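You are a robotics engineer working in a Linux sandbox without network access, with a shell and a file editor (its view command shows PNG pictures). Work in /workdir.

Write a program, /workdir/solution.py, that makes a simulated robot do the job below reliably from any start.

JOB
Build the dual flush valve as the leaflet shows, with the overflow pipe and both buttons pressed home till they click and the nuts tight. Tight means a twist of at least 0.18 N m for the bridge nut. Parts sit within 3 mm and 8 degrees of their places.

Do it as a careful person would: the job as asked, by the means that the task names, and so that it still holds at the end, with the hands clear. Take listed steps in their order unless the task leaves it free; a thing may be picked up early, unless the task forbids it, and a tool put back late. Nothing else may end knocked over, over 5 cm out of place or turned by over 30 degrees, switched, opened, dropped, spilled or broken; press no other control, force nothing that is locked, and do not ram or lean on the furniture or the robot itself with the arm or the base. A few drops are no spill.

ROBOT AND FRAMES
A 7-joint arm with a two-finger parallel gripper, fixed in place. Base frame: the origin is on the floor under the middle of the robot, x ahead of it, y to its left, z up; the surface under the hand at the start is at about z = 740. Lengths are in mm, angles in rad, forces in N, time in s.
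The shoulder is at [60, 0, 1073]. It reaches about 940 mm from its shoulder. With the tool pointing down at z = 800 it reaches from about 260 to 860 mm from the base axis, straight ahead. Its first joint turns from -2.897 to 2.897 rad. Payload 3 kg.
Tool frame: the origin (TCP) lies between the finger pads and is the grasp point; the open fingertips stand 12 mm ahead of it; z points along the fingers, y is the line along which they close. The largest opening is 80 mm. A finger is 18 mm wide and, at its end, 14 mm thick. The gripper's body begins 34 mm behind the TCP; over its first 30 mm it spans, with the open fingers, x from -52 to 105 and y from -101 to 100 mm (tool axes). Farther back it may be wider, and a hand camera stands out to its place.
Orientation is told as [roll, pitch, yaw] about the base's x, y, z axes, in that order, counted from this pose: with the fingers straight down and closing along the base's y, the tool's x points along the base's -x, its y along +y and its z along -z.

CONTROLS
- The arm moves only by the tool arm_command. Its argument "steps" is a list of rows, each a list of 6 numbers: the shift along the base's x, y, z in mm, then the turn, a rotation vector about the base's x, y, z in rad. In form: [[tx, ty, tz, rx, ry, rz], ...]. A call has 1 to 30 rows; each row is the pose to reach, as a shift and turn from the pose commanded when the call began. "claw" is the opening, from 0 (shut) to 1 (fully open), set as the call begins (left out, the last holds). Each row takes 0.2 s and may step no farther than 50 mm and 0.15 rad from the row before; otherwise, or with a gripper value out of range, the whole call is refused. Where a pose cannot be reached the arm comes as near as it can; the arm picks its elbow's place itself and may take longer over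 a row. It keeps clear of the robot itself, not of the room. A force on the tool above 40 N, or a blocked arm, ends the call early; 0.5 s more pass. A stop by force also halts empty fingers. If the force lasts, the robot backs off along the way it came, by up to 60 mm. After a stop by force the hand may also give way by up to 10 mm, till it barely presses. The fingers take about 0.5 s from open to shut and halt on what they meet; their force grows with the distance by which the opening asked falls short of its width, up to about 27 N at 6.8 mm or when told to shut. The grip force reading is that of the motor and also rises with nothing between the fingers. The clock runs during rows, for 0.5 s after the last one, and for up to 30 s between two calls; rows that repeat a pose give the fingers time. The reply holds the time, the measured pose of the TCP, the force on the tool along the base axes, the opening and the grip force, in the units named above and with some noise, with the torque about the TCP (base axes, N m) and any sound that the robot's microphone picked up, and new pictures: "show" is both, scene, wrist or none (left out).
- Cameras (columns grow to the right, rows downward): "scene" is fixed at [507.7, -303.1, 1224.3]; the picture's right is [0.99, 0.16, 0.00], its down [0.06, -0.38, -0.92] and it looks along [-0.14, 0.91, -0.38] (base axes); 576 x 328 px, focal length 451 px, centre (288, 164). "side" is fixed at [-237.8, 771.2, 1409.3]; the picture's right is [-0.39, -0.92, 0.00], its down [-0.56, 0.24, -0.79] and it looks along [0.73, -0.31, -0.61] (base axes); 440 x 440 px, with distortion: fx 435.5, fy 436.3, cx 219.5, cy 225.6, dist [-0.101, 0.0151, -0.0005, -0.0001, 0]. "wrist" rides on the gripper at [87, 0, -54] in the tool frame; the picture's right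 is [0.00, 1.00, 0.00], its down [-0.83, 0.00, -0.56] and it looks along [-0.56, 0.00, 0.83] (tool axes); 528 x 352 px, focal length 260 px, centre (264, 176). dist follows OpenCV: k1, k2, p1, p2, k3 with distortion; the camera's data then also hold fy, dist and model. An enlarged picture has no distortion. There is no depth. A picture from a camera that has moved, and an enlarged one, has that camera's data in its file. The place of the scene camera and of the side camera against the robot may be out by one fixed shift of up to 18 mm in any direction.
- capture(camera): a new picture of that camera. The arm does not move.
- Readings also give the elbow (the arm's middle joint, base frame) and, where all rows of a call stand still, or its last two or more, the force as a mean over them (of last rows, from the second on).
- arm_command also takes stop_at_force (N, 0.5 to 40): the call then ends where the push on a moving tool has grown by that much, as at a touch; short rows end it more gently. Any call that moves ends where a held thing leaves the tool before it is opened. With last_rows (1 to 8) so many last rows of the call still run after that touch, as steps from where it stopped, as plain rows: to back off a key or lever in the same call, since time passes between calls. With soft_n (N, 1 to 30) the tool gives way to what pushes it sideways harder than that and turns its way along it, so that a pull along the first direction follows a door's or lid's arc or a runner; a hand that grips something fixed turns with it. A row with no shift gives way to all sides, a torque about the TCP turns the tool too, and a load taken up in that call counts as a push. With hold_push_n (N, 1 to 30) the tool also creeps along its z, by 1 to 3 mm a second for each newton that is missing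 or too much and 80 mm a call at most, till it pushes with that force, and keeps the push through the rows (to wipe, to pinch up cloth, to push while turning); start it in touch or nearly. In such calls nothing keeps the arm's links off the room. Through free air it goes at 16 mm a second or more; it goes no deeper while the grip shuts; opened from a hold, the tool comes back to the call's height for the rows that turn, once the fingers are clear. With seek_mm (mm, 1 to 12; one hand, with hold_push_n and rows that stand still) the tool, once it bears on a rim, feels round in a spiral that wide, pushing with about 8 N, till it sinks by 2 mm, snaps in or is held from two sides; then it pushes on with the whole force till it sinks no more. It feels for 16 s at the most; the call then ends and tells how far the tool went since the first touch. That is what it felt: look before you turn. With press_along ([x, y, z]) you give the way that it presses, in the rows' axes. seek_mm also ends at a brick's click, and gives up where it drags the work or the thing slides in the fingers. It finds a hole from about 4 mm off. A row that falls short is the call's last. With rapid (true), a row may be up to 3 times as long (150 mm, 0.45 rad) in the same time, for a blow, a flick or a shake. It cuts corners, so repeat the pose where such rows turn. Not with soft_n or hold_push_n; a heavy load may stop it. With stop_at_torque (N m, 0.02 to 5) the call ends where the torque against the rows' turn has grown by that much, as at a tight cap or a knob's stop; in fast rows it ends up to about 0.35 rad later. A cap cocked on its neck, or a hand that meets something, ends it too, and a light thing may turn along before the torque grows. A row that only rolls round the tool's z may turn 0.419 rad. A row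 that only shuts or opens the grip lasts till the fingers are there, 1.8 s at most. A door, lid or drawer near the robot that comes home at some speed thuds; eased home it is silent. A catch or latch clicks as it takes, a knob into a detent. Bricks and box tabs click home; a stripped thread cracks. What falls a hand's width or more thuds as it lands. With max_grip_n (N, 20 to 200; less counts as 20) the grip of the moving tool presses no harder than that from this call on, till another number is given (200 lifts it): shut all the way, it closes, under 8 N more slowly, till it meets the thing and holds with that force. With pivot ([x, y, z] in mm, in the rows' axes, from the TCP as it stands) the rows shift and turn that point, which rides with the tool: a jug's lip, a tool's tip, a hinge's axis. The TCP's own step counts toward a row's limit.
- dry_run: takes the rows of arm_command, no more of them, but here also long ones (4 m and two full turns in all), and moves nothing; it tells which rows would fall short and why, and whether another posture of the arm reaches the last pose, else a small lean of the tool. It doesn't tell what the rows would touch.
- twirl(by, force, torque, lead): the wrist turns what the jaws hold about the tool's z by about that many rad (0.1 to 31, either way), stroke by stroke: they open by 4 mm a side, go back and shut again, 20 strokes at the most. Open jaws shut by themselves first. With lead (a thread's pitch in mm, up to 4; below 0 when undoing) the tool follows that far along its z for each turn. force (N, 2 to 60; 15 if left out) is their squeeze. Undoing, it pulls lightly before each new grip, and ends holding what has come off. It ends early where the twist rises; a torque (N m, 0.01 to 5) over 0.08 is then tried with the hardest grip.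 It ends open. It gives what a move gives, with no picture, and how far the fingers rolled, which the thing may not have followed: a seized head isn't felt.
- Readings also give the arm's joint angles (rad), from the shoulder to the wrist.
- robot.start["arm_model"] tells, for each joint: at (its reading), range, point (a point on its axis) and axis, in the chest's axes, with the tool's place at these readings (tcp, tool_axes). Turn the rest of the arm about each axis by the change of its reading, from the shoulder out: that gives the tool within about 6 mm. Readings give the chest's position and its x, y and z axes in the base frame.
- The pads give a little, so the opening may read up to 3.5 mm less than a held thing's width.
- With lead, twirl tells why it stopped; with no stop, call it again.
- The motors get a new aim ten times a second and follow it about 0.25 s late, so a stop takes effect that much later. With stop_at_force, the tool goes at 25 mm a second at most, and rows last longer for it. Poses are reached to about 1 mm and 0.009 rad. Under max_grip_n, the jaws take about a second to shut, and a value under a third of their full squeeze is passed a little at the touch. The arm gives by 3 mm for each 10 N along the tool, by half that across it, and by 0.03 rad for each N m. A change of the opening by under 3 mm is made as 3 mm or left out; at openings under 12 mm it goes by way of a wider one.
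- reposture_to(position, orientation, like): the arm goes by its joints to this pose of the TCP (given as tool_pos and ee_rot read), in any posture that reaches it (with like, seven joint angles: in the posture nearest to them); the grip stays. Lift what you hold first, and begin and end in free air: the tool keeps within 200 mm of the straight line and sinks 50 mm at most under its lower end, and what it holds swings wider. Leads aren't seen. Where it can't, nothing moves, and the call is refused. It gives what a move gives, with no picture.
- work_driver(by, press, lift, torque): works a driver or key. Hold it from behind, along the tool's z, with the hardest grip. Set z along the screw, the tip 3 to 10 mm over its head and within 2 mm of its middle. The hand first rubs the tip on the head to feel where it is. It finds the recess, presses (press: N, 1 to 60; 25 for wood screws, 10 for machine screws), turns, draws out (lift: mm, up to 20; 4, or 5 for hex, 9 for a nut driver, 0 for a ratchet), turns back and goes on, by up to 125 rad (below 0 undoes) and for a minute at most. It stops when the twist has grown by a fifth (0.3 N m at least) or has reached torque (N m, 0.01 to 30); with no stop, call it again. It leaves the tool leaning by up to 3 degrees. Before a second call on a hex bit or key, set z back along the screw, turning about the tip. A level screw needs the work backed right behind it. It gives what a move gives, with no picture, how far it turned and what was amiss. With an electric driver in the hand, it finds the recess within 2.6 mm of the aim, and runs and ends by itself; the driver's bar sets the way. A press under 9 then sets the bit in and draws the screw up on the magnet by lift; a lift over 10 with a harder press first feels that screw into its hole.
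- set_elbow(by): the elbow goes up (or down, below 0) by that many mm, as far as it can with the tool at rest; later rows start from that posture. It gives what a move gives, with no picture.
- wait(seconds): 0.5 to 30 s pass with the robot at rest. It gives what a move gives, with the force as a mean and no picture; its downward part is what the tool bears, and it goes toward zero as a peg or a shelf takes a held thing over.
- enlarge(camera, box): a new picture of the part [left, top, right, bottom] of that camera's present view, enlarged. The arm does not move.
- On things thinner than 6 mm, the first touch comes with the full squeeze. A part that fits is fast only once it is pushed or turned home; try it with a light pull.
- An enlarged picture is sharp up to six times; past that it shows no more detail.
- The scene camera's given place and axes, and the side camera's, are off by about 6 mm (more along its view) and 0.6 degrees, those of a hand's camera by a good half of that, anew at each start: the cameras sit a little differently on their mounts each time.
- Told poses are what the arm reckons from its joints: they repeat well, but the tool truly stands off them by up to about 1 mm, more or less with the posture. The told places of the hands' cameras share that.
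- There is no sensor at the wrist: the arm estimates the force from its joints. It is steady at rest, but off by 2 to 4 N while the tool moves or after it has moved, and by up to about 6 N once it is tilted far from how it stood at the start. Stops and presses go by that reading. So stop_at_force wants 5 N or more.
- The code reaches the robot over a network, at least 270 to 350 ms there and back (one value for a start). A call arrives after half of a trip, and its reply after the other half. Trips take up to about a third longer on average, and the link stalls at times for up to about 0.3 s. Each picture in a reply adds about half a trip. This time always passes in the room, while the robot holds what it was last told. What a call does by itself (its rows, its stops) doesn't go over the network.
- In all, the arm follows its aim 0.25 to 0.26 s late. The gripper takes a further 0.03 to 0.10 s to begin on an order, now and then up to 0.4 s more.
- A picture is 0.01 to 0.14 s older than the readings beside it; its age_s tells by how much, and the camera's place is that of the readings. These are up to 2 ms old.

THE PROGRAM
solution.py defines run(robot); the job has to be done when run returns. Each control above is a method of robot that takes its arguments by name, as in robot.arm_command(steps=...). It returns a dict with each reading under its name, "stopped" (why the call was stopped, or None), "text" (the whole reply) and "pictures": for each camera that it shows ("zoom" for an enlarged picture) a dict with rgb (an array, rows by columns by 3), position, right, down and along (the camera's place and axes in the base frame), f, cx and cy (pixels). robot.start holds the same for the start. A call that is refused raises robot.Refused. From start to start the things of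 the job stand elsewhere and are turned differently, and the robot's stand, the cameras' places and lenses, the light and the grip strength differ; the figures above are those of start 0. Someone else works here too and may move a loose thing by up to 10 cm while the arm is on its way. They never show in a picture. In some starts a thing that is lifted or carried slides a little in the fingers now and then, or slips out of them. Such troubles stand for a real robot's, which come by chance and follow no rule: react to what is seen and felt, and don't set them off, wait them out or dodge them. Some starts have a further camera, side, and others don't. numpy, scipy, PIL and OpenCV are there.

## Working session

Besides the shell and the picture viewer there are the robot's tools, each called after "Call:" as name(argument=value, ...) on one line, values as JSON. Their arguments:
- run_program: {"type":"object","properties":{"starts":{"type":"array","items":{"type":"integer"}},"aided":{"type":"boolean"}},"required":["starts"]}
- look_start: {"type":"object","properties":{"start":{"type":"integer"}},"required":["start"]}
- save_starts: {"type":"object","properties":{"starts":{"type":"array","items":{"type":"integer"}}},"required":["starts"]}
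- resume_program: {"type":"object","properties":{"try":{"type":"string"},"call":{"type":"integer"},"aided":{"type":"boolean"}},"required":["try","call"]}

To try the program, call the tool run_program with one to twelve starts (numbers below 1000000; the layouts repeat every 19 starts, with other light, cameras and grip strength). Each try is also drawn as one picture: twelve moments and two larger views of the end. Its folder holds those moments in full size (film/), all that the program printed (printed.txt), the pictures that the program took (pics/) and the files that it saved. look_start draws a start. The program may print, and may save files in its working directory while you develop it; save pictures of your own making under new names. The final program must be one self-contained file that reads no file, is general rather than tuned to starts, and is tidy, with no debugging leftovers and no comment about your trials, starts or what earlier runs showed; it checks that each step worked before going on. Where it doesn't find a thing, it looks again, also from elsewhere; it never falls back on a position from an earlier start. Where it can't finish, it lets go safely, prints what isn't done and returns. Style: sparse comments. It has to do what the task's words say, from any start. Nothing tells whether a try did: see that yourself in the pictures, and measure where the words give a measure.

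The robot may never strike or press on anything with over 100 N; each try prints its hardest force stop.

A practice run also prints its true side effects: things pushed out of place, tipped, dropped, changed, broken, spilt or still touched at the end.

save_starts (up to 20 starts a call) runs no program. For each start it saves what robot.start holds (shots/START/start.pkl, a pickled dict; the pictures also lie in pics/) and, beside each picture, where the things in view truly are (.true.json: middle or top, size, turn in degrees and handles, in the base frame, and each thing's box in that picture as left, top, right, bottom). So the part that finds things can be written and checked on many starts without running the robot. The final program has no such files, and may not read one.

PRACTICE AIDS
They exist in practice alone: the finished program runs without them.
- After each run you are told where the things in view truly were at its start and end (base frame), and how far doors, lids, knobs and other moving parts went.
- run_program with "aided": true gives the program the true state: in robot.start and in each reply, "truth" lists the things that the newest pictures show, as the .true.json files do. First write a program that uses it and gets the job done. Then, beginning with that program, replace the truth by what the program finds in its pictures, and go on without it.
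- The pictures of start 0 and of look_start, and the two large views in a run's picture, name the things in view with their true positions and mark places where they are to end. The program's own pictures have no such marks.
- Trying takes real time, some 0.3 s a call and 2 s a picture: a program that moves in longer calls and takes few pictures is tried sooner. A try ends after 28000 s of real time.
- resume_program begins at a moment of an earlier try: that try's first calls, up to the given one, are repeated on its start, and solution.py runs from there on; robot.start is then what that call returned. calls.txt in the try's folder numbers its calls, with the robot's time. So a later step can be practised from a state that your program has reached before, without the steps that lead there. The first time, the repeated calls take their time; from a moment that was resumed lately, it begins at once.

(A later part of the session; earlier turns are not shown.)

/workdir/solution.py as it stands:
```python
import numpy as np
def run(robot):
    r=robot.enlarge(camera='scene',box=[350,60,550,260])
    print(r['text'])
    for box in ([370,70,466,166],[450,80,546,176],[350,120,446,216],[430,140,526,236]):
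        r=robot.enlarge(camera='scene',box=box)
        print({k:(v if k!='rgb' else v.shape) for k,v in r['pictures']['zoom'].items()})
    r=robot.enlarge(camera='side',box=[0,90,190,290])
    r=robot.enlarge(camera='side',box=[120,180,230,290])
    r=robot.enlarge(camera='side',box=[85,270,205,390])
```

View /workdir/v1.png

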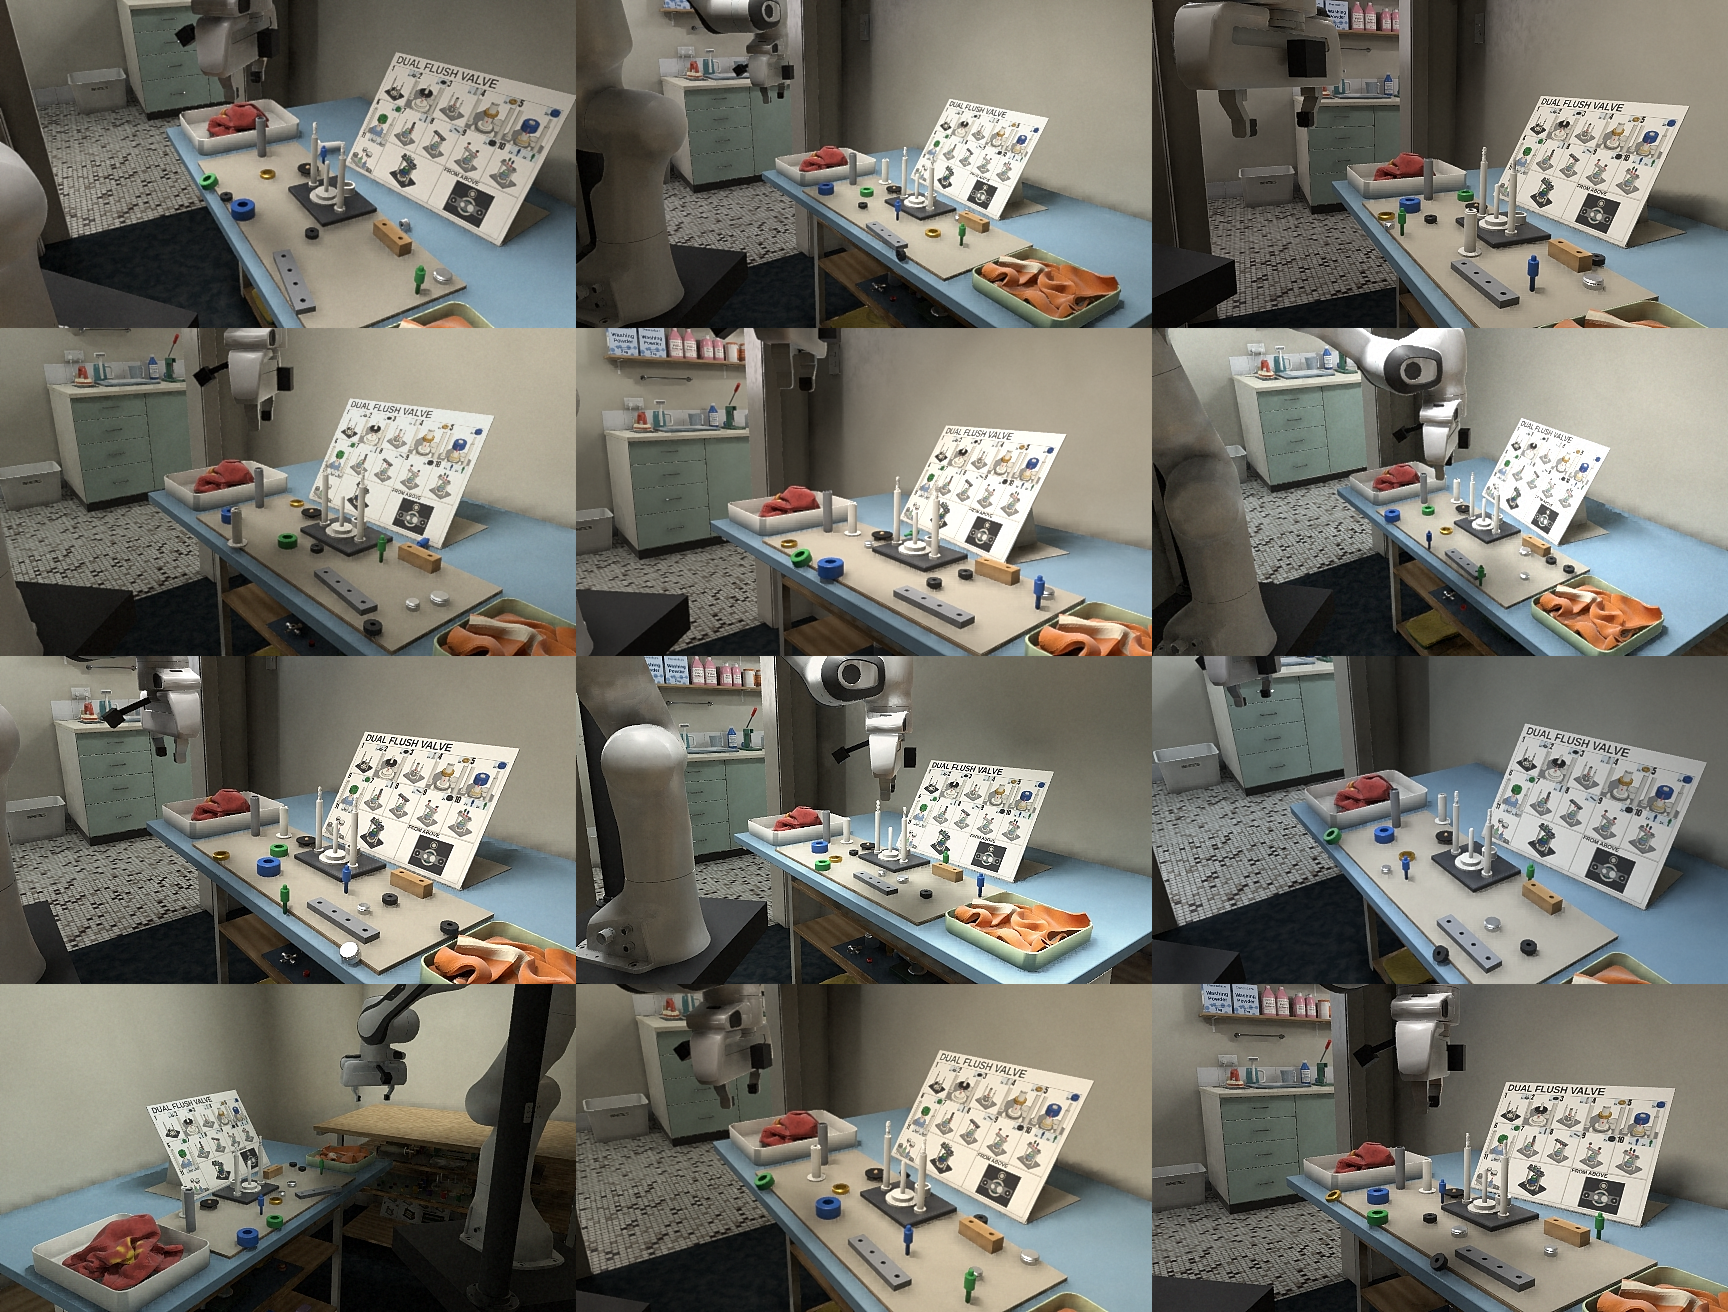

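```bash
cd /workdir; cat shots/2/pics/000_scene.true.json | python3 -m json.tool --compact | cut -c1-2500; for s in $(seq 0 18); do python3 -c "
import json,glob
print($s,sorted({t['name'] for f in glob.glob('shots/$s/pics/*.true.json') for t in json.load(open(f))['things']}))" | cut -c1-330; done | head -5
```

```text
{"time_s":0.0,"things":[{"name":"flush seal","centre":[437.0,663.0,761.0],"size":[52.0,52.0,5.0],"yaw":-45.0,"tilt":0,"foot_top_z":[759.0,764.0],"box":[310,185,326,192]},{"name":"lift tube","centre":[395.0,751.0,789.0],"size":[42.0,42.0,80.0],"yaw":-110.0,"tilt":0,"foot_top_z":[749.0,829.0],"box":[303,159,316,185]},{"name":"ballast ring","centre":[570.0,378.0,754.0],"size":[38.0,38.0,11.0],"yaw":96.0,"tilt":0,"foot_top_z":[749.0,760.0],"box":[349,228,365,238]},{"name":"large float","centre":[234.0,614.0,762.0],"size":[50.0,50.0,26.0],"yaw":106.0,"tilt":0,"foot_top_z":[749.0,775.0],"box":[242,183,258,196]},{"name":"small float","centre":[359.0,621.0,759.0],"size":[42.0,42.0,20.0],"yaw":-45.0,"tilt":0,"foot_top_z":[749.0,769.0],"box":[284,187,298,198]},{"name":"valve bridge","centre":[460.0,342.0,755.0],"size":[144.0,32.0,12.0],"yaw":-51.0,"tilt":0,"foot_top_z":[749.0,761.0],"box":[290,221,332,251]},{"name":"green push rod","centre":[636.0,332.0,777.0],"size":[16.0,16.0,56.0],"yaw":-17.0,"tilt":0,"foot_top_z":[749.0,805.0],"box":[382,223,390,246]},{"name":"blue push rod","centre":[474.0,449.0,777.0],"size":[16.0,16.0,56.0],"yaw":153.0,"tilt":0,"foot_top_z":[749.0,805.0],"box":[319,200,325,221]},{"name":"overflow pipe","centre":[296.0,713.0,801.0],"size":[24.0,24.0,105.0],"yaw":-45.0,"tilt":0,"foot_top_z":[749.0,854.0],"box":[273,152,281,186]},{"name":"bridge nut","centre":[369.0,513.0,756.0],"size":[28.0,28.0,15.0],"yaw":-5.0,"tilt":0,"foot_top_z":[749.0,764.0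],"box":[282,202,292,209]},{"name":"small flush button","centre":[631.0,484.0,756.0],"size":[22.0,22.0,14.0],"yaw":145.0,"tilt":0,"foot_top_z":[749.0,763.0]},{"name":"bridge nut","centre":[509.0,251.0,754.0],"size":[28.0,28.0,15.0],"yaw":-50.0,"tilt":90,"foot_top_z":[737.0,772.0],"box":[319,248,330,262]},{"name":"large flush button","centre":[658.0,528.0,754.0],"size":[30.0,30.0,14.0],"yaw":-28.0,"tilt":32,"foot_top_z":[738.0,770.0]}]}
0 ['ballast ring', 'blue push rod', 'bridge nut', 'flush seal', 'flush valve board', 'flush valve stand', 'green push rod', 'large float', 'large flush button', 'lift tube', 'overflow pipe', 'small float', 'small flush button', 'valve bridge']
1 ['ballast ring', 'blue push rod', 'bridge nut', 'flush seal', 'flush valve board', 'flush valve stand', 'green push rod', 'large float', 'large flush button', 'lift tube', 'overflow pipe', 'small float', 'small flush button', 'valve bridge']
2 ['ballast ring', 'blue push rod', 'bridge nut', 'flush seal', 'green push rod', 'large float', 'large flush button', 'lift tube', 'overflow pipe', 'small float', 'small flush button', 'valve bridge']
3 ['ballast ring', 'blue push rod', 'bridge nut', 'flush seal', 'green push rod', 'large float', 'large flush button', 'lift tube', 'overflow pipe', 'small float', 'small flush button', 'valve bridge']
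4 ['ballast ring', 'blue push rod', 'bridge nut', 'flush seal', 'flush valve board', 'flush valve stand', 'green push rod', 'large float', 'large flush button', 'lift tube', 'overflow pipe', 'small float', 'small flush button', 'valve bridge']
```

```bash
cd /workdir; cat > tab.py <<'E'
import json,glob,pickle,numpy as np,sys
for s in map(int,sys.argv[1:]):
    T={}
    for f in sorted(glob.glob(f'shots/{s}/pics/*.true.json')):
        for t in json.load(open(f))['things']:
            T[(t['name'],tuple(t['centre']))]=t
    d=pickle.load(open(f'shots/{s}/start.pkl','rb'))
    b=[t for t in T.values() if t['name']=='flush seal'][0]
    a=np.radians(b['yaw']);R=np.array([[np.cos(a),np.sin(a)],[-np.sin(a),np.cos(a)]])
    st=np.array(b['centre'][:2])-R.T@[-140,18.4]
    z0=b['foot_top_z'][0]-10
    print('start',s,d['tool_pos'],len(d['pictures']),'stand',st.round(),'r%d'%np.hypot(*st),b['yaw'],z0,'n',len(T))
    out=[]
    for k,t in sorted(T.items()):
        if t is b or 'flush valve' in t['name']: continue
        l=R@(np.array(t['centre'][:2])-st)
        nm={'ballast ring':'ring','blue push rod':'Brod','green push rod':'Grod','bridge nut':'nut','large float':'Lfl','small float':'Sfl','large flush button':'Lbt','small flush button':'Sbt','lift tube':'tube','overflow pipe':'pipe','valve bridge':'br'}[t['name']]
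        out.append('%s(%d,%d r%d%s%s%s)'%(nm,*l,np.hypot(*t['centre'][:2]),' z%d'%(t['centre'][2]-z0) if t['foot_top_z'][0]!=z0 or t['tilt'] else '',' T%d'%t['tilt'] if t['tilt'] else '',' y%d'%((t['yaw']-b['yaw']+180)%360-180) if 'bridge'==t['name'][-6:] else ''))
    print('    ',' '.join(out))
E
python3 tab.py $(seq 0 18)
```

```text
start 0 [385.2, 406.4, 1046.1] 3 stand [488. 587.] r763 -45.0 749.0 n 15
     ring(-168,-113 r689) Brod(239,115 r892 z-1 T90) nut(115,0 r760) nut(287,-64 r729) Grod(219,-14 r760) Lfl(-213,-190 r635) Lbt(92,-95 r665) tube(-214,28 r838) pipe(-275,-47 r791) Sfl(-219,-43 r773) Sbt(-87,-103 r675) br(185,-177 r594 y-32)
start 1 [180.6, 389.7, 1060.2] 3 stand [276. 587.] r648 -45.0 749.0 n 15
     ring(-166,-77 r658) Brod(-172,77 r792 z19) nut(-103,-200 r522) nut(94,-96 r529) Grod(301,-15 r600) Lfl(-33,-186 r493) Lbt(292,44 r658) tube(-237,131 r871 z7 T97) pipe(-275,-47 r749) Sfl(-188,-214 r568 z8 T21) Sbt(138,87 r702 z2 T86) br(190,-183 r427 y171)
start 2 [137.0, 481.0, 1057.5] 3 stand [523. 551.] r759 -45.0 749.0 n 13
     ring(155,-89 r683) Brod(37,-106 r652) nut(-82,-135 r631) nut(202,-222 r567 z5 T90) Grod(234,-74 r717) Lfl(-248,-159 r657) Lbt(111,79 r843 z5 T32) tube(-231,50 r848) pipe(-275,-45 r772) Sfl(-165,-66 r717) Sbt(123,29 r795) br(103,-192 r573 y-6)
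start 3 [424.5, 45.7, 1010.6] 3 stand [558. 516.] r759 -45.0 749.0 n 13
     ring(-165,-189 r585) Brod(238,-89 r721) nut(-103,-110 r653) nut(199,66 r857) Grod(-51,-191 r568) Lfl(-202,-121 r660) Lbt(258,5 r817) tube(76,-108 r659) pipe(-274,-46 r753) Sfl(-238,40 r826) Sbt(-103,-201 r562) br(192,-147 r651 y-177)
start 4 [384.1, 295.9, 1036.4] 3 stand [523. 481.] r710 -45.0 749.0 n 15
     ring(-227,38 r773) Brod(120,101 r824 z0 T78) nut(20,-95 r616) nut(275,-198 r595) Grod(127,-24 r703) Lfl(-234,-151 r595) Lbt(282,-51 r728) tube(-111,-205 r510) pipe(-274,-46 r706) Sfl(-41,-125 r584) Sbt(268,-101 r677) br(166,-156 r586 y172)
start 5 [403.2, 78.3, 1095.4] 3 stand [558. 445.] r713 -45.0 749.0 n 13
     ring(-230,-181 r549) Brod(294,-29 r775) nut(135,-96 r648) nut(142,-20 r723) Grod(-137,114 r825 z-1 T90) Lfl(-28,-204 r507) Lbt(276,21 r813) tube(-217,-11 r711) pipe(-275,-45 r691) Sfl(-123,-212 r498 z8 T23) Sbt(-111,-43 r666) br(189,-161 r610 y0)
start 6 [421.4, 272.1, 1043.9] 3 stand [488. 587.] r763 -45.0 749.0 n 16Traceback (most recent call last):
  File "/workdir/tab.py", line 17, in <module>
    nm={'ballast ring':'ring','blue push rod':'Brod','green push rod':'Grod','bridge nut':'nut','large float':'Lfl','small float':'Sfl','large flush button':'Lbt','small flush button':'Sbt','lift tube':'tube','overflow pipe':'pipe','valve bridge':'br'}[t['name']]
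       ~~~~~~~~~~~~~~~~~~~~~~~~~~~~~~~~~~~~~~~~~~~~~~~~~~~~~~~~~~~~~~~~~~~~~~~~~~~~~~~~~~~~~~~~~~~~~~~~~~~~~~~~~~~~~~~~~~~~~~~~~~~~~~~~~~~~~~~~~~~~~~~~~~~~~~~~~~~~~~~~~~~~~~~~~~~~~~~~~~~~~~~~~~~~~~~~~~~~~~~~~~~~~~~~~~~~~~~~~~~~~~~~~~~~~~~~~~~~~~~~~~~~~^^^^^^^^^^^
KeyError: 'apricot towel'
```

```bash
cd /workdir; sed -i "s/'valve bridge':'br'}\[t\['name'\]\]/'valve bridge':'br'}.get(t['name'],t['name'])/" tab.py; python3 tab.py $(seq 6 18)
```

```text
start 6 [421.4, 272.1, 1043.9] 3 stand [488. 587.] r763 -45.0 749.0 n 16Traceback (most recent call last):
  File "/workdir/tab.py", line 18, in <module>
    out.append('%s(%d,%d r%d%s%s%s)'%(nm,*l,np.hypot(*t['centre'][:2]),' z%d'%(t['centre'][2]-z0) if t['foot_top_z'][0]!=z0 or t['tilt'] else '',' T%d'%t['tilt'] if t['tilt'] else '',' y%d'%((t['yaw']-b['yaw']+180)%360-180) if 'bridge'==t['name'][-6:] else ''))
                                                                                                     ~^^^^^^^^^^^^^^
KeyError: 'foot_top_z'
```

Call:
save_starts(starts=[19,20,21,22,23,24,25,26,38,39,40,1000,1001,1002,5000,5001])

```text
shots/19: start.pkl, pics/000_scene.true.json, pics/000_wrist.true.json, pics/000_side.true.json
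shots/20: start.pkl, pics/000_scene.true.json, pics/000_wrist.true.json, pics/000_side.true.json
shots/21: start.pkl, pics/000_scene.true.json, pics/000_wrist.true.json, pics/000_side.true.json
shots/22: start.pkl, pics/000_scene.true.json, pics/000_wrist.true.json, pics/000_side.true.json
shots/23: start.pkl, pics/000_scene.true.json, pics/000_wrist.true.json, pics/000_side.true.json
shots/24: start.pkl, pics/000_scene.true.json, pics/000_wrist.true.json, pics/000_side.true.json
shots/25: start.pkl, pics/000_scene.true.json, pics/000_wrist.true.json, pics/000_side.true.json
shots/26: start.pkl, pics/000_scene.true.json, pics/000_wrist.true.json, pics/000_side.true.json
shots/38: start.pkl, pics/000_scene.true.json, pics/000_wrist.true.json, pics/000_side.true.json
shots/39: start.pkl, pics/000_scene.true.json, pics/000_wrist.true.json, pics/000_side.true.json
shots/40: start.pkl, pics/000_scene.true.json, pics/000_wrist.true.json, pics/000_side.true.json
shots/1000: start.pkl, pics/000_scene.true.json, pics/000_wrist.true.json, pics/000_side.true.json
shots/1001: start.pkl, pics/000_scene.true.json, pics/000_wrist.true.json, pics/000_side.true.json
shots/1002: start.pkl, pics/000_scene.true.json, pics/000_wrist.true.json, pics/000_side.true.json
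shots/5000: start.pkl, pics/000_scene.true.json, pics/000_wrist.true.json, pics/000_side.true.json
shots/5001: start.pkl, pics/000_scene.true.json, pics/000_wrist.true.json, pics/000_side.true.json
```

```bash
cd /workdir; sed -i "s/if t is b or 'flush valve' in t\['name'\]: continue/if t is b or 'flush valve' in t['name'] or 'foot_top_z' not in t: continue/" tab.py; python3 tab.py $(seq 6 18) 19 20 21 38 39 1000 1001; grep -o '{"name":"apricot[^}]*}' shots/6/pics/*.true.json | head -1
```

```text
start 6 [421.4, 272.1, 1043.9] 3 stand [488. 587.] r763 -45.0 749.0 n 16
     ring(-50,-111 r660) Brod(7,-206 r557) nut(246,9 r789) nut(301,14 r808) Grod(224,-202 r579) Lfl(-219,-197 r632) Lbt(173,-10 r756) tube(-221,50 r861) pipe(-275,-47 r791) Sfl(-193,-82 r727) Sbt(259,-94 r692) br(128,-178 r584 y176)
start 7 [388.9, 130.5, 1007.6] 3 stand [710.  20.] r709 -90.0 749.0 n 15
     ring(-183,-192 r555) Brod(115,-82 r634) nut(192,-47 r683) nut(314,-44 r727) Grod(100,-212 r503 z19) Lfl(-50,-149 r564) Lbt(269,-213 r554 z4 T28) tube(-224,8 r758) pipe(-275,-46 r725) Sfl(-125,-73 r652) Sbt(188,-107 r625) br(190,-161 r573 y0)
start 8 [432.6, 184.7, 1002.2] 3 stand [417. 516.] r663 -45.0 749.0 n 16
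     ring(-101,-124 r562) Brod(307,-7 r693) nut(-113,-54 r632) nut(239,-106 r578) Grod(143,54 r717) Lfl(-207,-113 r613) Lbt(133,-82 r580) tube(-241,8 r737) pipe(-274,-46 r703) Sfl(-65,-188 r490) Sbt(70,-95 r564) towel basket(455,-82 r694 z8) br(108,-149 r511 y-3)
start 9 [55.9, 551.8, 1107.1] 3 stand [523. 551.] r759 -45.0 749.0 n 13
     ring(-118,-103 r669) Brod(-43,-148 r614) nut(188,-213 r571 z3 T45) nut(260,-86 r714) Grod(123,46 r812) Lfl(-229,-104 r700) Lbt(178,-96 r681) tube(-231,70 r866) pipe(-275,-45 r772) Sfl(-301,-210 r635 z9 T26) Sbt(-92,-170 r599) br(189,-161 r621 y0)
start 10 [466.2, 163.6, 1022.9] 3 stand [452. 551.] r712 -45.0 749.0 n 16
     ring(-14,-115 r600) Brod(-104,-131 r603) nut(270,-27 r710) nut(296,26 r769) Grod(274,-100 r642) Lfl(-248,-199 r601) Lbt(124,-79 r632) tube(-214,28 r790) pipe(-275,-45 r747) Sfl(-137,-197 r552) Sbt(38,-100 r609) towel basket(454,-81 r736 z8) br(113,-180 r530 y151)
start 11 [219.0, 439.3, 1002.4] 3 stand [488. 587.] r763 -45.0 749.0 n 15
     ring(-123,-84 r702) Brod(140,-106 r657) nut(-114,80 r860 z3 T46) nut(134,70 r833) Grod(280,-104 r688) Lfl(-50,-154 r617) Lbt(260,55 r837) tube(-209,-100 r716) pipe(-275,-47 r791) Sfl(-238,-213 r627 z8 T22) Sbt(243,-53 r728) br(133,-163 r600 y178)
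start 12 [374.4, 307.7, 1002.2] 3 stand [452. 551.] r712 -45.0 749.0 n 16
     ring(-301,-212 r620 z4 T23) Brod(-118,-31 r703) nut(-34,-120 r597) nut(127,-214 r498 z3 T41) Grod(205,82 r802 z19) Lfl(-212,-140 r634) Lbt(51,-115 r594) tube(-213,-7 r757) pipe(-275,-45 r747) Sfl(-95,-204 r531) Sbt(203,-45 r677) br(189,-161 r560 y0)
start 13 [19.0, 488.4, 1037.7] 3 stand [417. 587.] r720 -45.0 749.0 n 13
     ring(-176,-214 r577 z3 T22) Brod(151,-76 r634) nut(309,-44 r691) nut(244,72 r791) Grod(39,-91 r623) Lfl(-66,-183 r558) Lbt(224,-67 r650) tube(-215,-68 r723) pipe(-274,-46 r771) Sfl(-131,-80 r677) Sbt(292,24 r753) br(141,-169 r540 y161)
start 14 [509.9, 68.2, 1023.7] 3 stand [523. 481.] r710 -45.0 749.0 n 15
     ring(-160,-185 r540) Brod(275,26 r797) nut(141,-19 r711) nut(217,-61 r693) Grod(312,12 r799) Lfl(-235,-167 r580) Lbt(287,-41 r739) tube(-152,-118 r603) pipe(-274,-46 r706) Sfl(-71,-202 r508) Sbt(-26,-108 r601) towel basket(455,-82 r793 z8) br(207,-190 r570 y2)
start 15 [375.8, 306.9, 1016.9] 3 stand [488. 516.] r710 -45.0 749.0 n 15
     ring(-75,-161 r556) Brod(86,-103 r609) nut(77,-213 r499 z4 T49) nut(113,13 r729) Grod(181,60 r787) Lfl(-233,-114 r646) Lbt(-18,-120 r590) tube(-210,-2 r743) pipe(-275,-47 r725) Sfl(-125,-98 r628) Sbt(309,-18 r749) br(190,-161 r573 y0)
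start 16 [334.6, 351.4, 1083.8] 3 stand [452. 410.] r610 -45.0 749.0 n 16
     ring(-151,-110 r513) Brod(295,38 r724) nut(292,-86 r614) nut(188,83 r726 z0 T19) Grod(-114,-40 r574) Lfl(-238,-192 r466) Lbt(265,-36 r644) tube(-79,-109 r502) pipe(-274,-46 r613) Sfl(-218,-86 r555) Sbt(-24,-96 r512) br(181,-172 r485 y166)
start 17 [472.0, 81.5, 1026.8] 3 stand [382. 551.] r670 -45.0 749.0 n 15
     ring(-223,8 r751) Brod(243,33 r704) nut(-129,-200 r522) nut(268,82 r757 z0 T19) Grod(296,-28 r655) Lfl(-235,-180 r596) Lbt(263,-104 r573) tube(-198,-67 r672) pipe(-275,-46 r729) Sfl(-51,-144 r542) Sbt(73,-106 r555) towel basket(454,-81 r668 z8) br(189,-161 r503 y0)
start 18 [-68.0, 488.9, 1074.8] 3 stand [382. 551.] r670 -45.0 749.0 n 13
     ring(-57,-154 r534) Brod(69,-100 r561) nut(228,-81 r588) nut(120,83 r743 z1 T18) Grod(106,21 r681) Lfl(-246,-101 r667) Lbt(192,-22 r641) tube(-241,-178 r601) pipe(-275,-46 r729) Sfl(-121,-183 r533) Sbt(276,82 r758 z2 T33) br(189,-161 r503 y0)
start 19 [316.1, 369.0, 1093.3] 3 stand [488. 587.] r763 -45.0 749.0 n 15
     ring(-168,-113 r689) Brod(239,115 r892 z-1 T90) nut(115,0 r760) nut(287,-64 r729) Grod(219,-14 r760) Lfl(-213,-190 r635) Lbt(92,-95 r665) tube(-214,28 r838) pipe(-275,-47 r791) Sfl(-219,-43 r773) Sbt(-87,-103 r675) br(185,-177 r594 y-32)
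start 20 [428.8, 104.7, 1091.0] 3 stand [276. 587.] r648 -45.0 749.0 n 15
     ring(-166,-77 r658) Brod(-172,77 r792 z19) nut(-103,-200 r522) nut(94,-96 r529) Grod(301,-15 r600) Lfl(-33,-186 r493) Lbt(292,44 r658) tube(-237,131 r871 z7 T97) pipe(-275,-47 r749) Sfl(-188,-214 r568 z8 T21) Sbt(138,87 r702 z2 T86) towel basket(455,-82 r578 z8) br(190,-183 r427 y171)
start 21 [252.9, 343.0, 1031.8] 3 stand [523. 551.] r759 -45.0 749.0 n 15
     ring(155,-89 r683) Brod(37,-106 r652) nut(-82,-135 r631) nut(202,-222 r567 z5 T90) Grod(234,-74 r717) Lfl(-248,-159 r657) Lbt(111,79 r843 z5 T32) tube(-231,50 r848) pipe(-275,-45 r772) Sfl(-165,-66 r717) Sbt(123,29 r795) br(103,-192 r573 y-6)
start 38 [433.1, 73.5, 1055.4] 3 stand [488. 587.] r763 -45.0 749.0 n 13
     ring(-168,-113 r689) Brod(239,115 r892 z-1 T90) nut(115,0 r760) nut(287,-64 r729) Grod(219,-14 r760) Lfl(-213,-190 r635) Lbt(92,-95 r665) tube(-214,28 r838) pipe(-275,-47 r791) Sfl(-219,-43 r773) Sbt(-87,-103 r675) br(185,-177 r594 y-32)
start 39 [391.4, 98.8, 1055.5] 3 stand [276. 587.] r648 -45.0 749.0 n 15
     ring(-166,-77 r658) Brod(-172,77 r792 z19) nut(-103,-200 r522) nut(94,-96 r529) Grod(301,-15 r600) Lfl(-33,-186 r493) Lbt(292,44 r658) tube(-237,131 r871 z7 T97) pipe(-275,-47 r749) Sfl(-188,-214 r568 z8 T21) Sbt(138,87 r702 z2 T86) towel basket(455,-82 r578 z8) br(190,-183 r427 y171)
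start 1000 [353.5, 331.0, 1068.2] 3 stand [452. 551.] r712 -45.0 749.0 n 15
     ring(-301,-212 r620 z4 T23) Brod(-118,-31 r703) nut(-34,-120 r597) nut(127,-214 r498 z3 T41) Grod(205,82 r802 z19) Lfl(-212,-140 r634) Lbt(51,-115 r594) tube(-213,-7 r757) pipe(-275,-45 r747) Sfl(-95,-204 r531) Sbt(203,-45 r677) br(189,-161 r560 y0)
start 1001 [11.0, 422.5, 1029.5] 3 stand [417. 587.] r720 -45.0 749.0 n 13
     ring(-176,-214 r577 z3 T22) Brod(151,-76 r634) nut(309,-44 r691) nut(244,72 r791) Grod(39,-91 r623) Lfl(-66,-183 r558) Lbt(224,-67 r650) tube(-215,-68 r723) pipe(-274,-46 r771) Sfl(-131,-80 r677) Sbt(292,24 r753) br(141,-169 r540 y161)
```

```bash
cd /workdir; mkdir -p dev; cat > dev/base0.py <<'E'
import numpy as np, pickle, os
from scipy.spatial.transform import Rotation as Rot
R0=np.diag([-1.,1,-1])
def rot_of(e): return Rot.from_euler('xyz',e).as_matrix()@R0
def eul(R): return Rot.from_matrix(R@R0.T).as_euler('xyz')
def rz(a): return Rot.from_rotvec([0,0,a]).as_matrix()
def down(yaw,tilt=0):
    return rz(np.radians(yaw))@Rot.from_rotvec([0,-np.radians(tilt),0]).as_matrix()@R0
class Arm:
    def __init__(s,robot):
        s.r=robot; s.log=[]; s.take(robot.start)
    def take(s,r):
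        s.last=r; s.p=np.array(r['tool_pos']); s.R=rot_of(r['ee_rot']); s.log.append({k:v for k,v in r.items()}); return r
    def go(s,p,R=None,step=40,**kw):
        R=s.R if R is None else R
        d=np.array(p,float)-s.p; w=Rot.from_matrix(R@s.R.T).as_rotvec()
        n=max(1,int(np.ceil(max(np.linalg.norm(d)/step,np.linalg.norm(w)/0.14))))
        rows=[list(np.r_[d,w]*(k+1)/n) for k in range(n)]
        return s.take(s.r.arm_command(steps=rows,**kw))
    def zoom(s,P,rad,cam='wrist'):
        if cam=='wrist':
            c=s.p+s.R@[87,0,-54]; ax=s.R@np.array([[0,1,0],[-.8274,0,-.5617],[-.5617,0,.8274]]).T
            q=(np.array(P)-c)@ax; f,cx,cy,W,H=260,264,176,528,352
        else:
            m=s.r.start['pictures'][cam]; d=np.array(P)-m['position']; q=np.array([d@m['right'],d@m['down'],d@m['along']]); f,cx,cy=m['f'],m['cx'],m['cy'];H,W=m['rgb'].shape[:2]
        u,v=f*q[0]/q[2]+cx,f*q[1]/q[2]+cy; h=max(f*rad/q[2],H/12); w=h*W/H
        u=np.clip(u,w,W-w);v=np.clip(v,h,H-h)
        r=s.r.enlarge(camera=cam,box=[int(u-w),int(v-h),int(u+w),int(v+h)])
        r=dict(r); r['p']=s.p; r['R']=s.R; r['cam']=cam; s.log.append(r); return r
    def look(s,P,yaw,dist,tilt=0):
        R=down(yaw,tilt); al=R@[-.5617,0,.8274]
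        return s.go(np.array(P)-al*dist-R@[87,0,-54],R)
    def save(s):
        pickle.dump(s.log,open('log.pkl','wb'))
E
cat dev/base0.py - > solution.py <<'E'
def run(robot):
    print(os.getcwd())
    a=Arm(robot)
    S=np.array([488,587,749.])
    for yaw in (45,90,135,0,-40):
        a.go(a.p*[1,1,0]+[0,0,1010])
        r=a.look(S+[0,0,90],yaw,260)
        print(r['text'])
        a.zoom(S+[0,0,80],95)
        a.zoom(S+[0,0,30],45)
        a.zoom(a.p+[0,0,60],130,'scene')
        a.zoom(a.p+[0,0,60],130,'side')
    r=robot.capture(camera='wrist'); print(r.keys(), r['text'])
    r=robot.dry_run(steps=[[300,0,-200,0,0,0]]); print(r.keys(), r['text'])
    a.save()
E
```

```text
(no output)
```

Call:
run_program(starts=[0])

```text
start 0: the program ran to its end; ended at 30 s after 32 calls; force stops 0; side effects: none; picture: runs/005_start0/film.png
truly, at the start (base frame, mm): flush seal middle [402.0, 699.0, 761.0], turned -45.0 degrees; lift tube middle [356.0, 759.0, 789.0], turned -45.0 degrees; ballast ring middle [289.0, 626.0, 754.0], turned 140.0 degrees; large float middle [202.0, 603.0, 762.0], turned -135.0 degrees; small float middle [302.0, 712.0, 759.0], turned 77.0 degrees; valve bridge middle [494.0, 330.0, 755.0], turned -77.0 degrees; green push rod middle [633.0, 421.0, 777.0], turned -177.0 degrees; blue push rod middle [739.0, 500.0, 748.0], turned 65.0 degrees; overflow pipe middle [260.0, 748.0, 801.0], turned -45.0 degrees; bridge nut middle [569.0, 505.0, 756.0], turned -126.0 degrees; small flush button middle [353.0, 576.0, 756.0], turned -78.0 degrees; bridge nut middle [646.0, 338.0, 756.0], turned 24.0 degrees; large flush button middle [486.0, 454.0, 756.0], turned -136.0 degrees; flush valve board middle [441.0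, 540.0, 758.0], turned -45.0 degrees; flush valve stand middle [488.0, 587.0, 831.0], turned -45.0 degrees
truly, at the end (base frame, mm): flush seal middle [402.0, 699.0, 761.0], turned -45.0 degrees; lift tube middle [356.0, 759.0, 789.0], turned -45.0 degrees; ballast ring middle [289.0, 626.0, 754.0], turned 140.0 degrees; large float middle [202.0, 603.0, 762.0], turned -135.0 degrees; small float middle [302.0, 712.0, 759.0], turned 77.0 degrees; valve bridge middle [494.0, 330.0, 755.0], turned -77.0 degrees; green push rod middle [633.0, 421.0, 777.0], turned -177.0 degrees; blue push rod middle [739.0, 500.0, 748.0], turned 65.0 degrees; overflow pipe middle [260.0, 748.0, 801.0], turned -45.0 degrees; bridge nut middle [569.0, 505.0, 756.0], turned -126.0 degrees; small flush button middle [353.0, 576.0, 756.0], turned -78.0 degrees; bridge nut middle [646.0, 338.0, 756.0], turned 24.0 degrees; large flush button middle [486.0, 454.0, 756.0], turned -136.0 degrees; flush valve stand middle [488.0, 587.0, 831.0], turned -45.0 degrees; flush valve board middle [441.0, 540.0, 758.0], turned -45.0 degrees; flush valve leaflet middle [690.0, 734.0, 873.0], turned -50.0 degrees
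/workdir/runs/005_start0
t: 3.1
tool_pos: [446.6, 544.8, 1000.4]
ee_rot: [0.0, 0.0, 0.787]
contact_force: [-0.1, 0.1, -1.0]
ft_torque: [-0.08, -0.01, 0.01]
width: 80.0
finger_force: 0.1
joint angles: [0.862, 0.428, 0.106, 1.665, -0.051, 1.052, 0.197]
elbow: [187.0, 162.2, 1325.8]
joints allow a turn about the tool's z of: [1.92, -4.189]
chest position: [-0.0, -0.0, 1072.9]
chest axes: [[1.0, 0.0001, -0.0001], [-0.0001, 1.0, 0.0], [0.0001, 0.0, 1.0]]
t: 8.3
tool_pos: [487.6, 528.5, 1000.1]
ee_rot: [0.003, 0.004, 1.57]
contact_force: [-1.4, 1.5, 0.2]
ft_torque: [-0.11, -0.05, 0.07]
width: 80.0
finger_force: 0.0
joint angles: [0.716, 0.476, 0.209, 1.599, -0.108, 1.082, -0.618]
elbow: [212.0, 155.0, 1316.9]
joints allow a turn about the tool's z of: [2.793, -3.316]
chest position: [-0.1, -0.0, 1072.9]
chest axes: [[1.0, 0.0, 0.0], [0.0, 1.0, 0.0], [0.0, 0.0, 1.0]]
t: 13.5
tool_pos: [530.2, 545.7, 999.9]
ee_rot: [0.0, -0.002, 2.358]
contact_force: [0.1, 1.4, 2.1]
ft_torque: [-0.23, 0.08, 0.03]
width: 80.0
finger_force: 0.1
joint angles: [0.621, 0.627, 0.321, 1.379, -0.201, 1.168, -1.393]
elbow: [246.9, 166.1, 1283.2]
joints allow a turn about the tool's z of: [3.665, -2.443]
chest position: [-0.2, -0.0, 1072.9]
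chest axes: [[1.0, 0.0, 0.0001], [0.0, 1.0, 0.0], [-0.0001, 0.0, 1.0]]
t: 21.3
tool_pos: [429.0, 587.0, 1000.5]
ee_rot: [0.001, -0.005, 0.0]
contact_force: [0.7, 0.5, -0.6]
ft_torque: [-0.04, 0.18, 0.07]
width: 80.0
finger_force: 0.2
joint angles: [1.028, 0.506, -0.021, 1.539, 0.007, 1.093, 1.005]
elbow: [178.0, 192.0, 1308.9]
joints allow a turn about the tool's z of: [1.222, -4.887]
chest position: [-0.1, -0.0, 1072.9]
chest axes: [[1.0, 0.0, 0.0], [0.0, 1.0, 0.0], [0.0, 0.0, 1.0]]
t: 26.8
tool_pos: [442.4, 625.5, 999.8]
ee_rot: [-0.002, 0.002, -0.702]
contact_force: [-0.1, 0.9, 1.4]
ft_torque: [-0.05, 0.03, 0.07]
width: 80.0
finger_force: 0.1
joint angles: [1.103, 0.66, -0.115, 1.295, 0.077, 1.192, 1.686]
elbow: [185.1, 225.9, 1273.0]
joints allow a turn about the tool's z of: [0.524, -5.585]
chest position: [-0.1, -0.0, 1072.9]
chest axes: [[1.0, 0.0, 0.0], [0.0, 1.0, 0.0], [0.0, 0.0, 1.0]]
dict_keys(['stopped', 'text', 'taken', 'pictures']) taken
dict_keys(['stopped', 'text', 'would fall short', 'pictures']) would fall short: row 1 (row 1: the arm is stretched; short by 208.0 mm and 0.0 rad; no clear posture reaches the last pose from here)
```

```bash
cd /workdir; cat > dev/mont.py <<'E'
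import sys
from PIL import Image, ImageDraw
def mont(ims,out,cols=3,scale=1.0,labels=None):
    ims=[Image.open(i).convert('RGB') if isinstance(i,str) else (i if isinstance(i,Image.Image) else Image.fromarray(i)) for i in ims]
    w=max(i.size[0] for i in ims);h=max(i.size[1] for i in ims)
    rows=(len(ims)+cols-1)//cols
    W=Image.new('RGB',(w*cols,h*rows))
    for k,i in enumerate(ims):
        W.paste(i,((k%cols)*w,(k//cols)*h))
        if labels: ImageDraw.Draw(W).text(((k%cols)*w+3,(k//cols)*h+2),str(labels[k]),fill=(255,0,255))
    if scale!=1: W=W.resize((int(W.size[0]*scale),int(W.size[1]*scale)),Image.LANCZOS)
    W.save(out)
if __name__=='__main__':
    mont(sys.argv[4:],sys.argv[1],int(sys.argv[2]),float(sys.argv[3]),[f.split('/')[-1][:-4] for f in sys.argv[4:]])
E
ls runs/005_start0/pics | grep png | tr '\n' ' '; cd runs/005_start0/pics; python3 /workdir/dev/mont.py /workdir/v1.png 4 0.85 $(ls *zoom.png | head -12)
```

```text
000_scene.png 000_side.png 000_wrist.png 003_zoom.png 004_zoom.png 005_zoom.png 006_zoom.png 010_zoom.png 011_zoom.png 012_zoom.png 013_zoom.png 017_zoom.png 018_zoom.png 019_zoom.png 020_zoom.png 025_zoom.png 026_zoom.png 027_zoom.png 028_zoom.png 032_zoom.png 033_zoom.png 034_zoom.png 035_zoom.png 036_wrist.png 
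```

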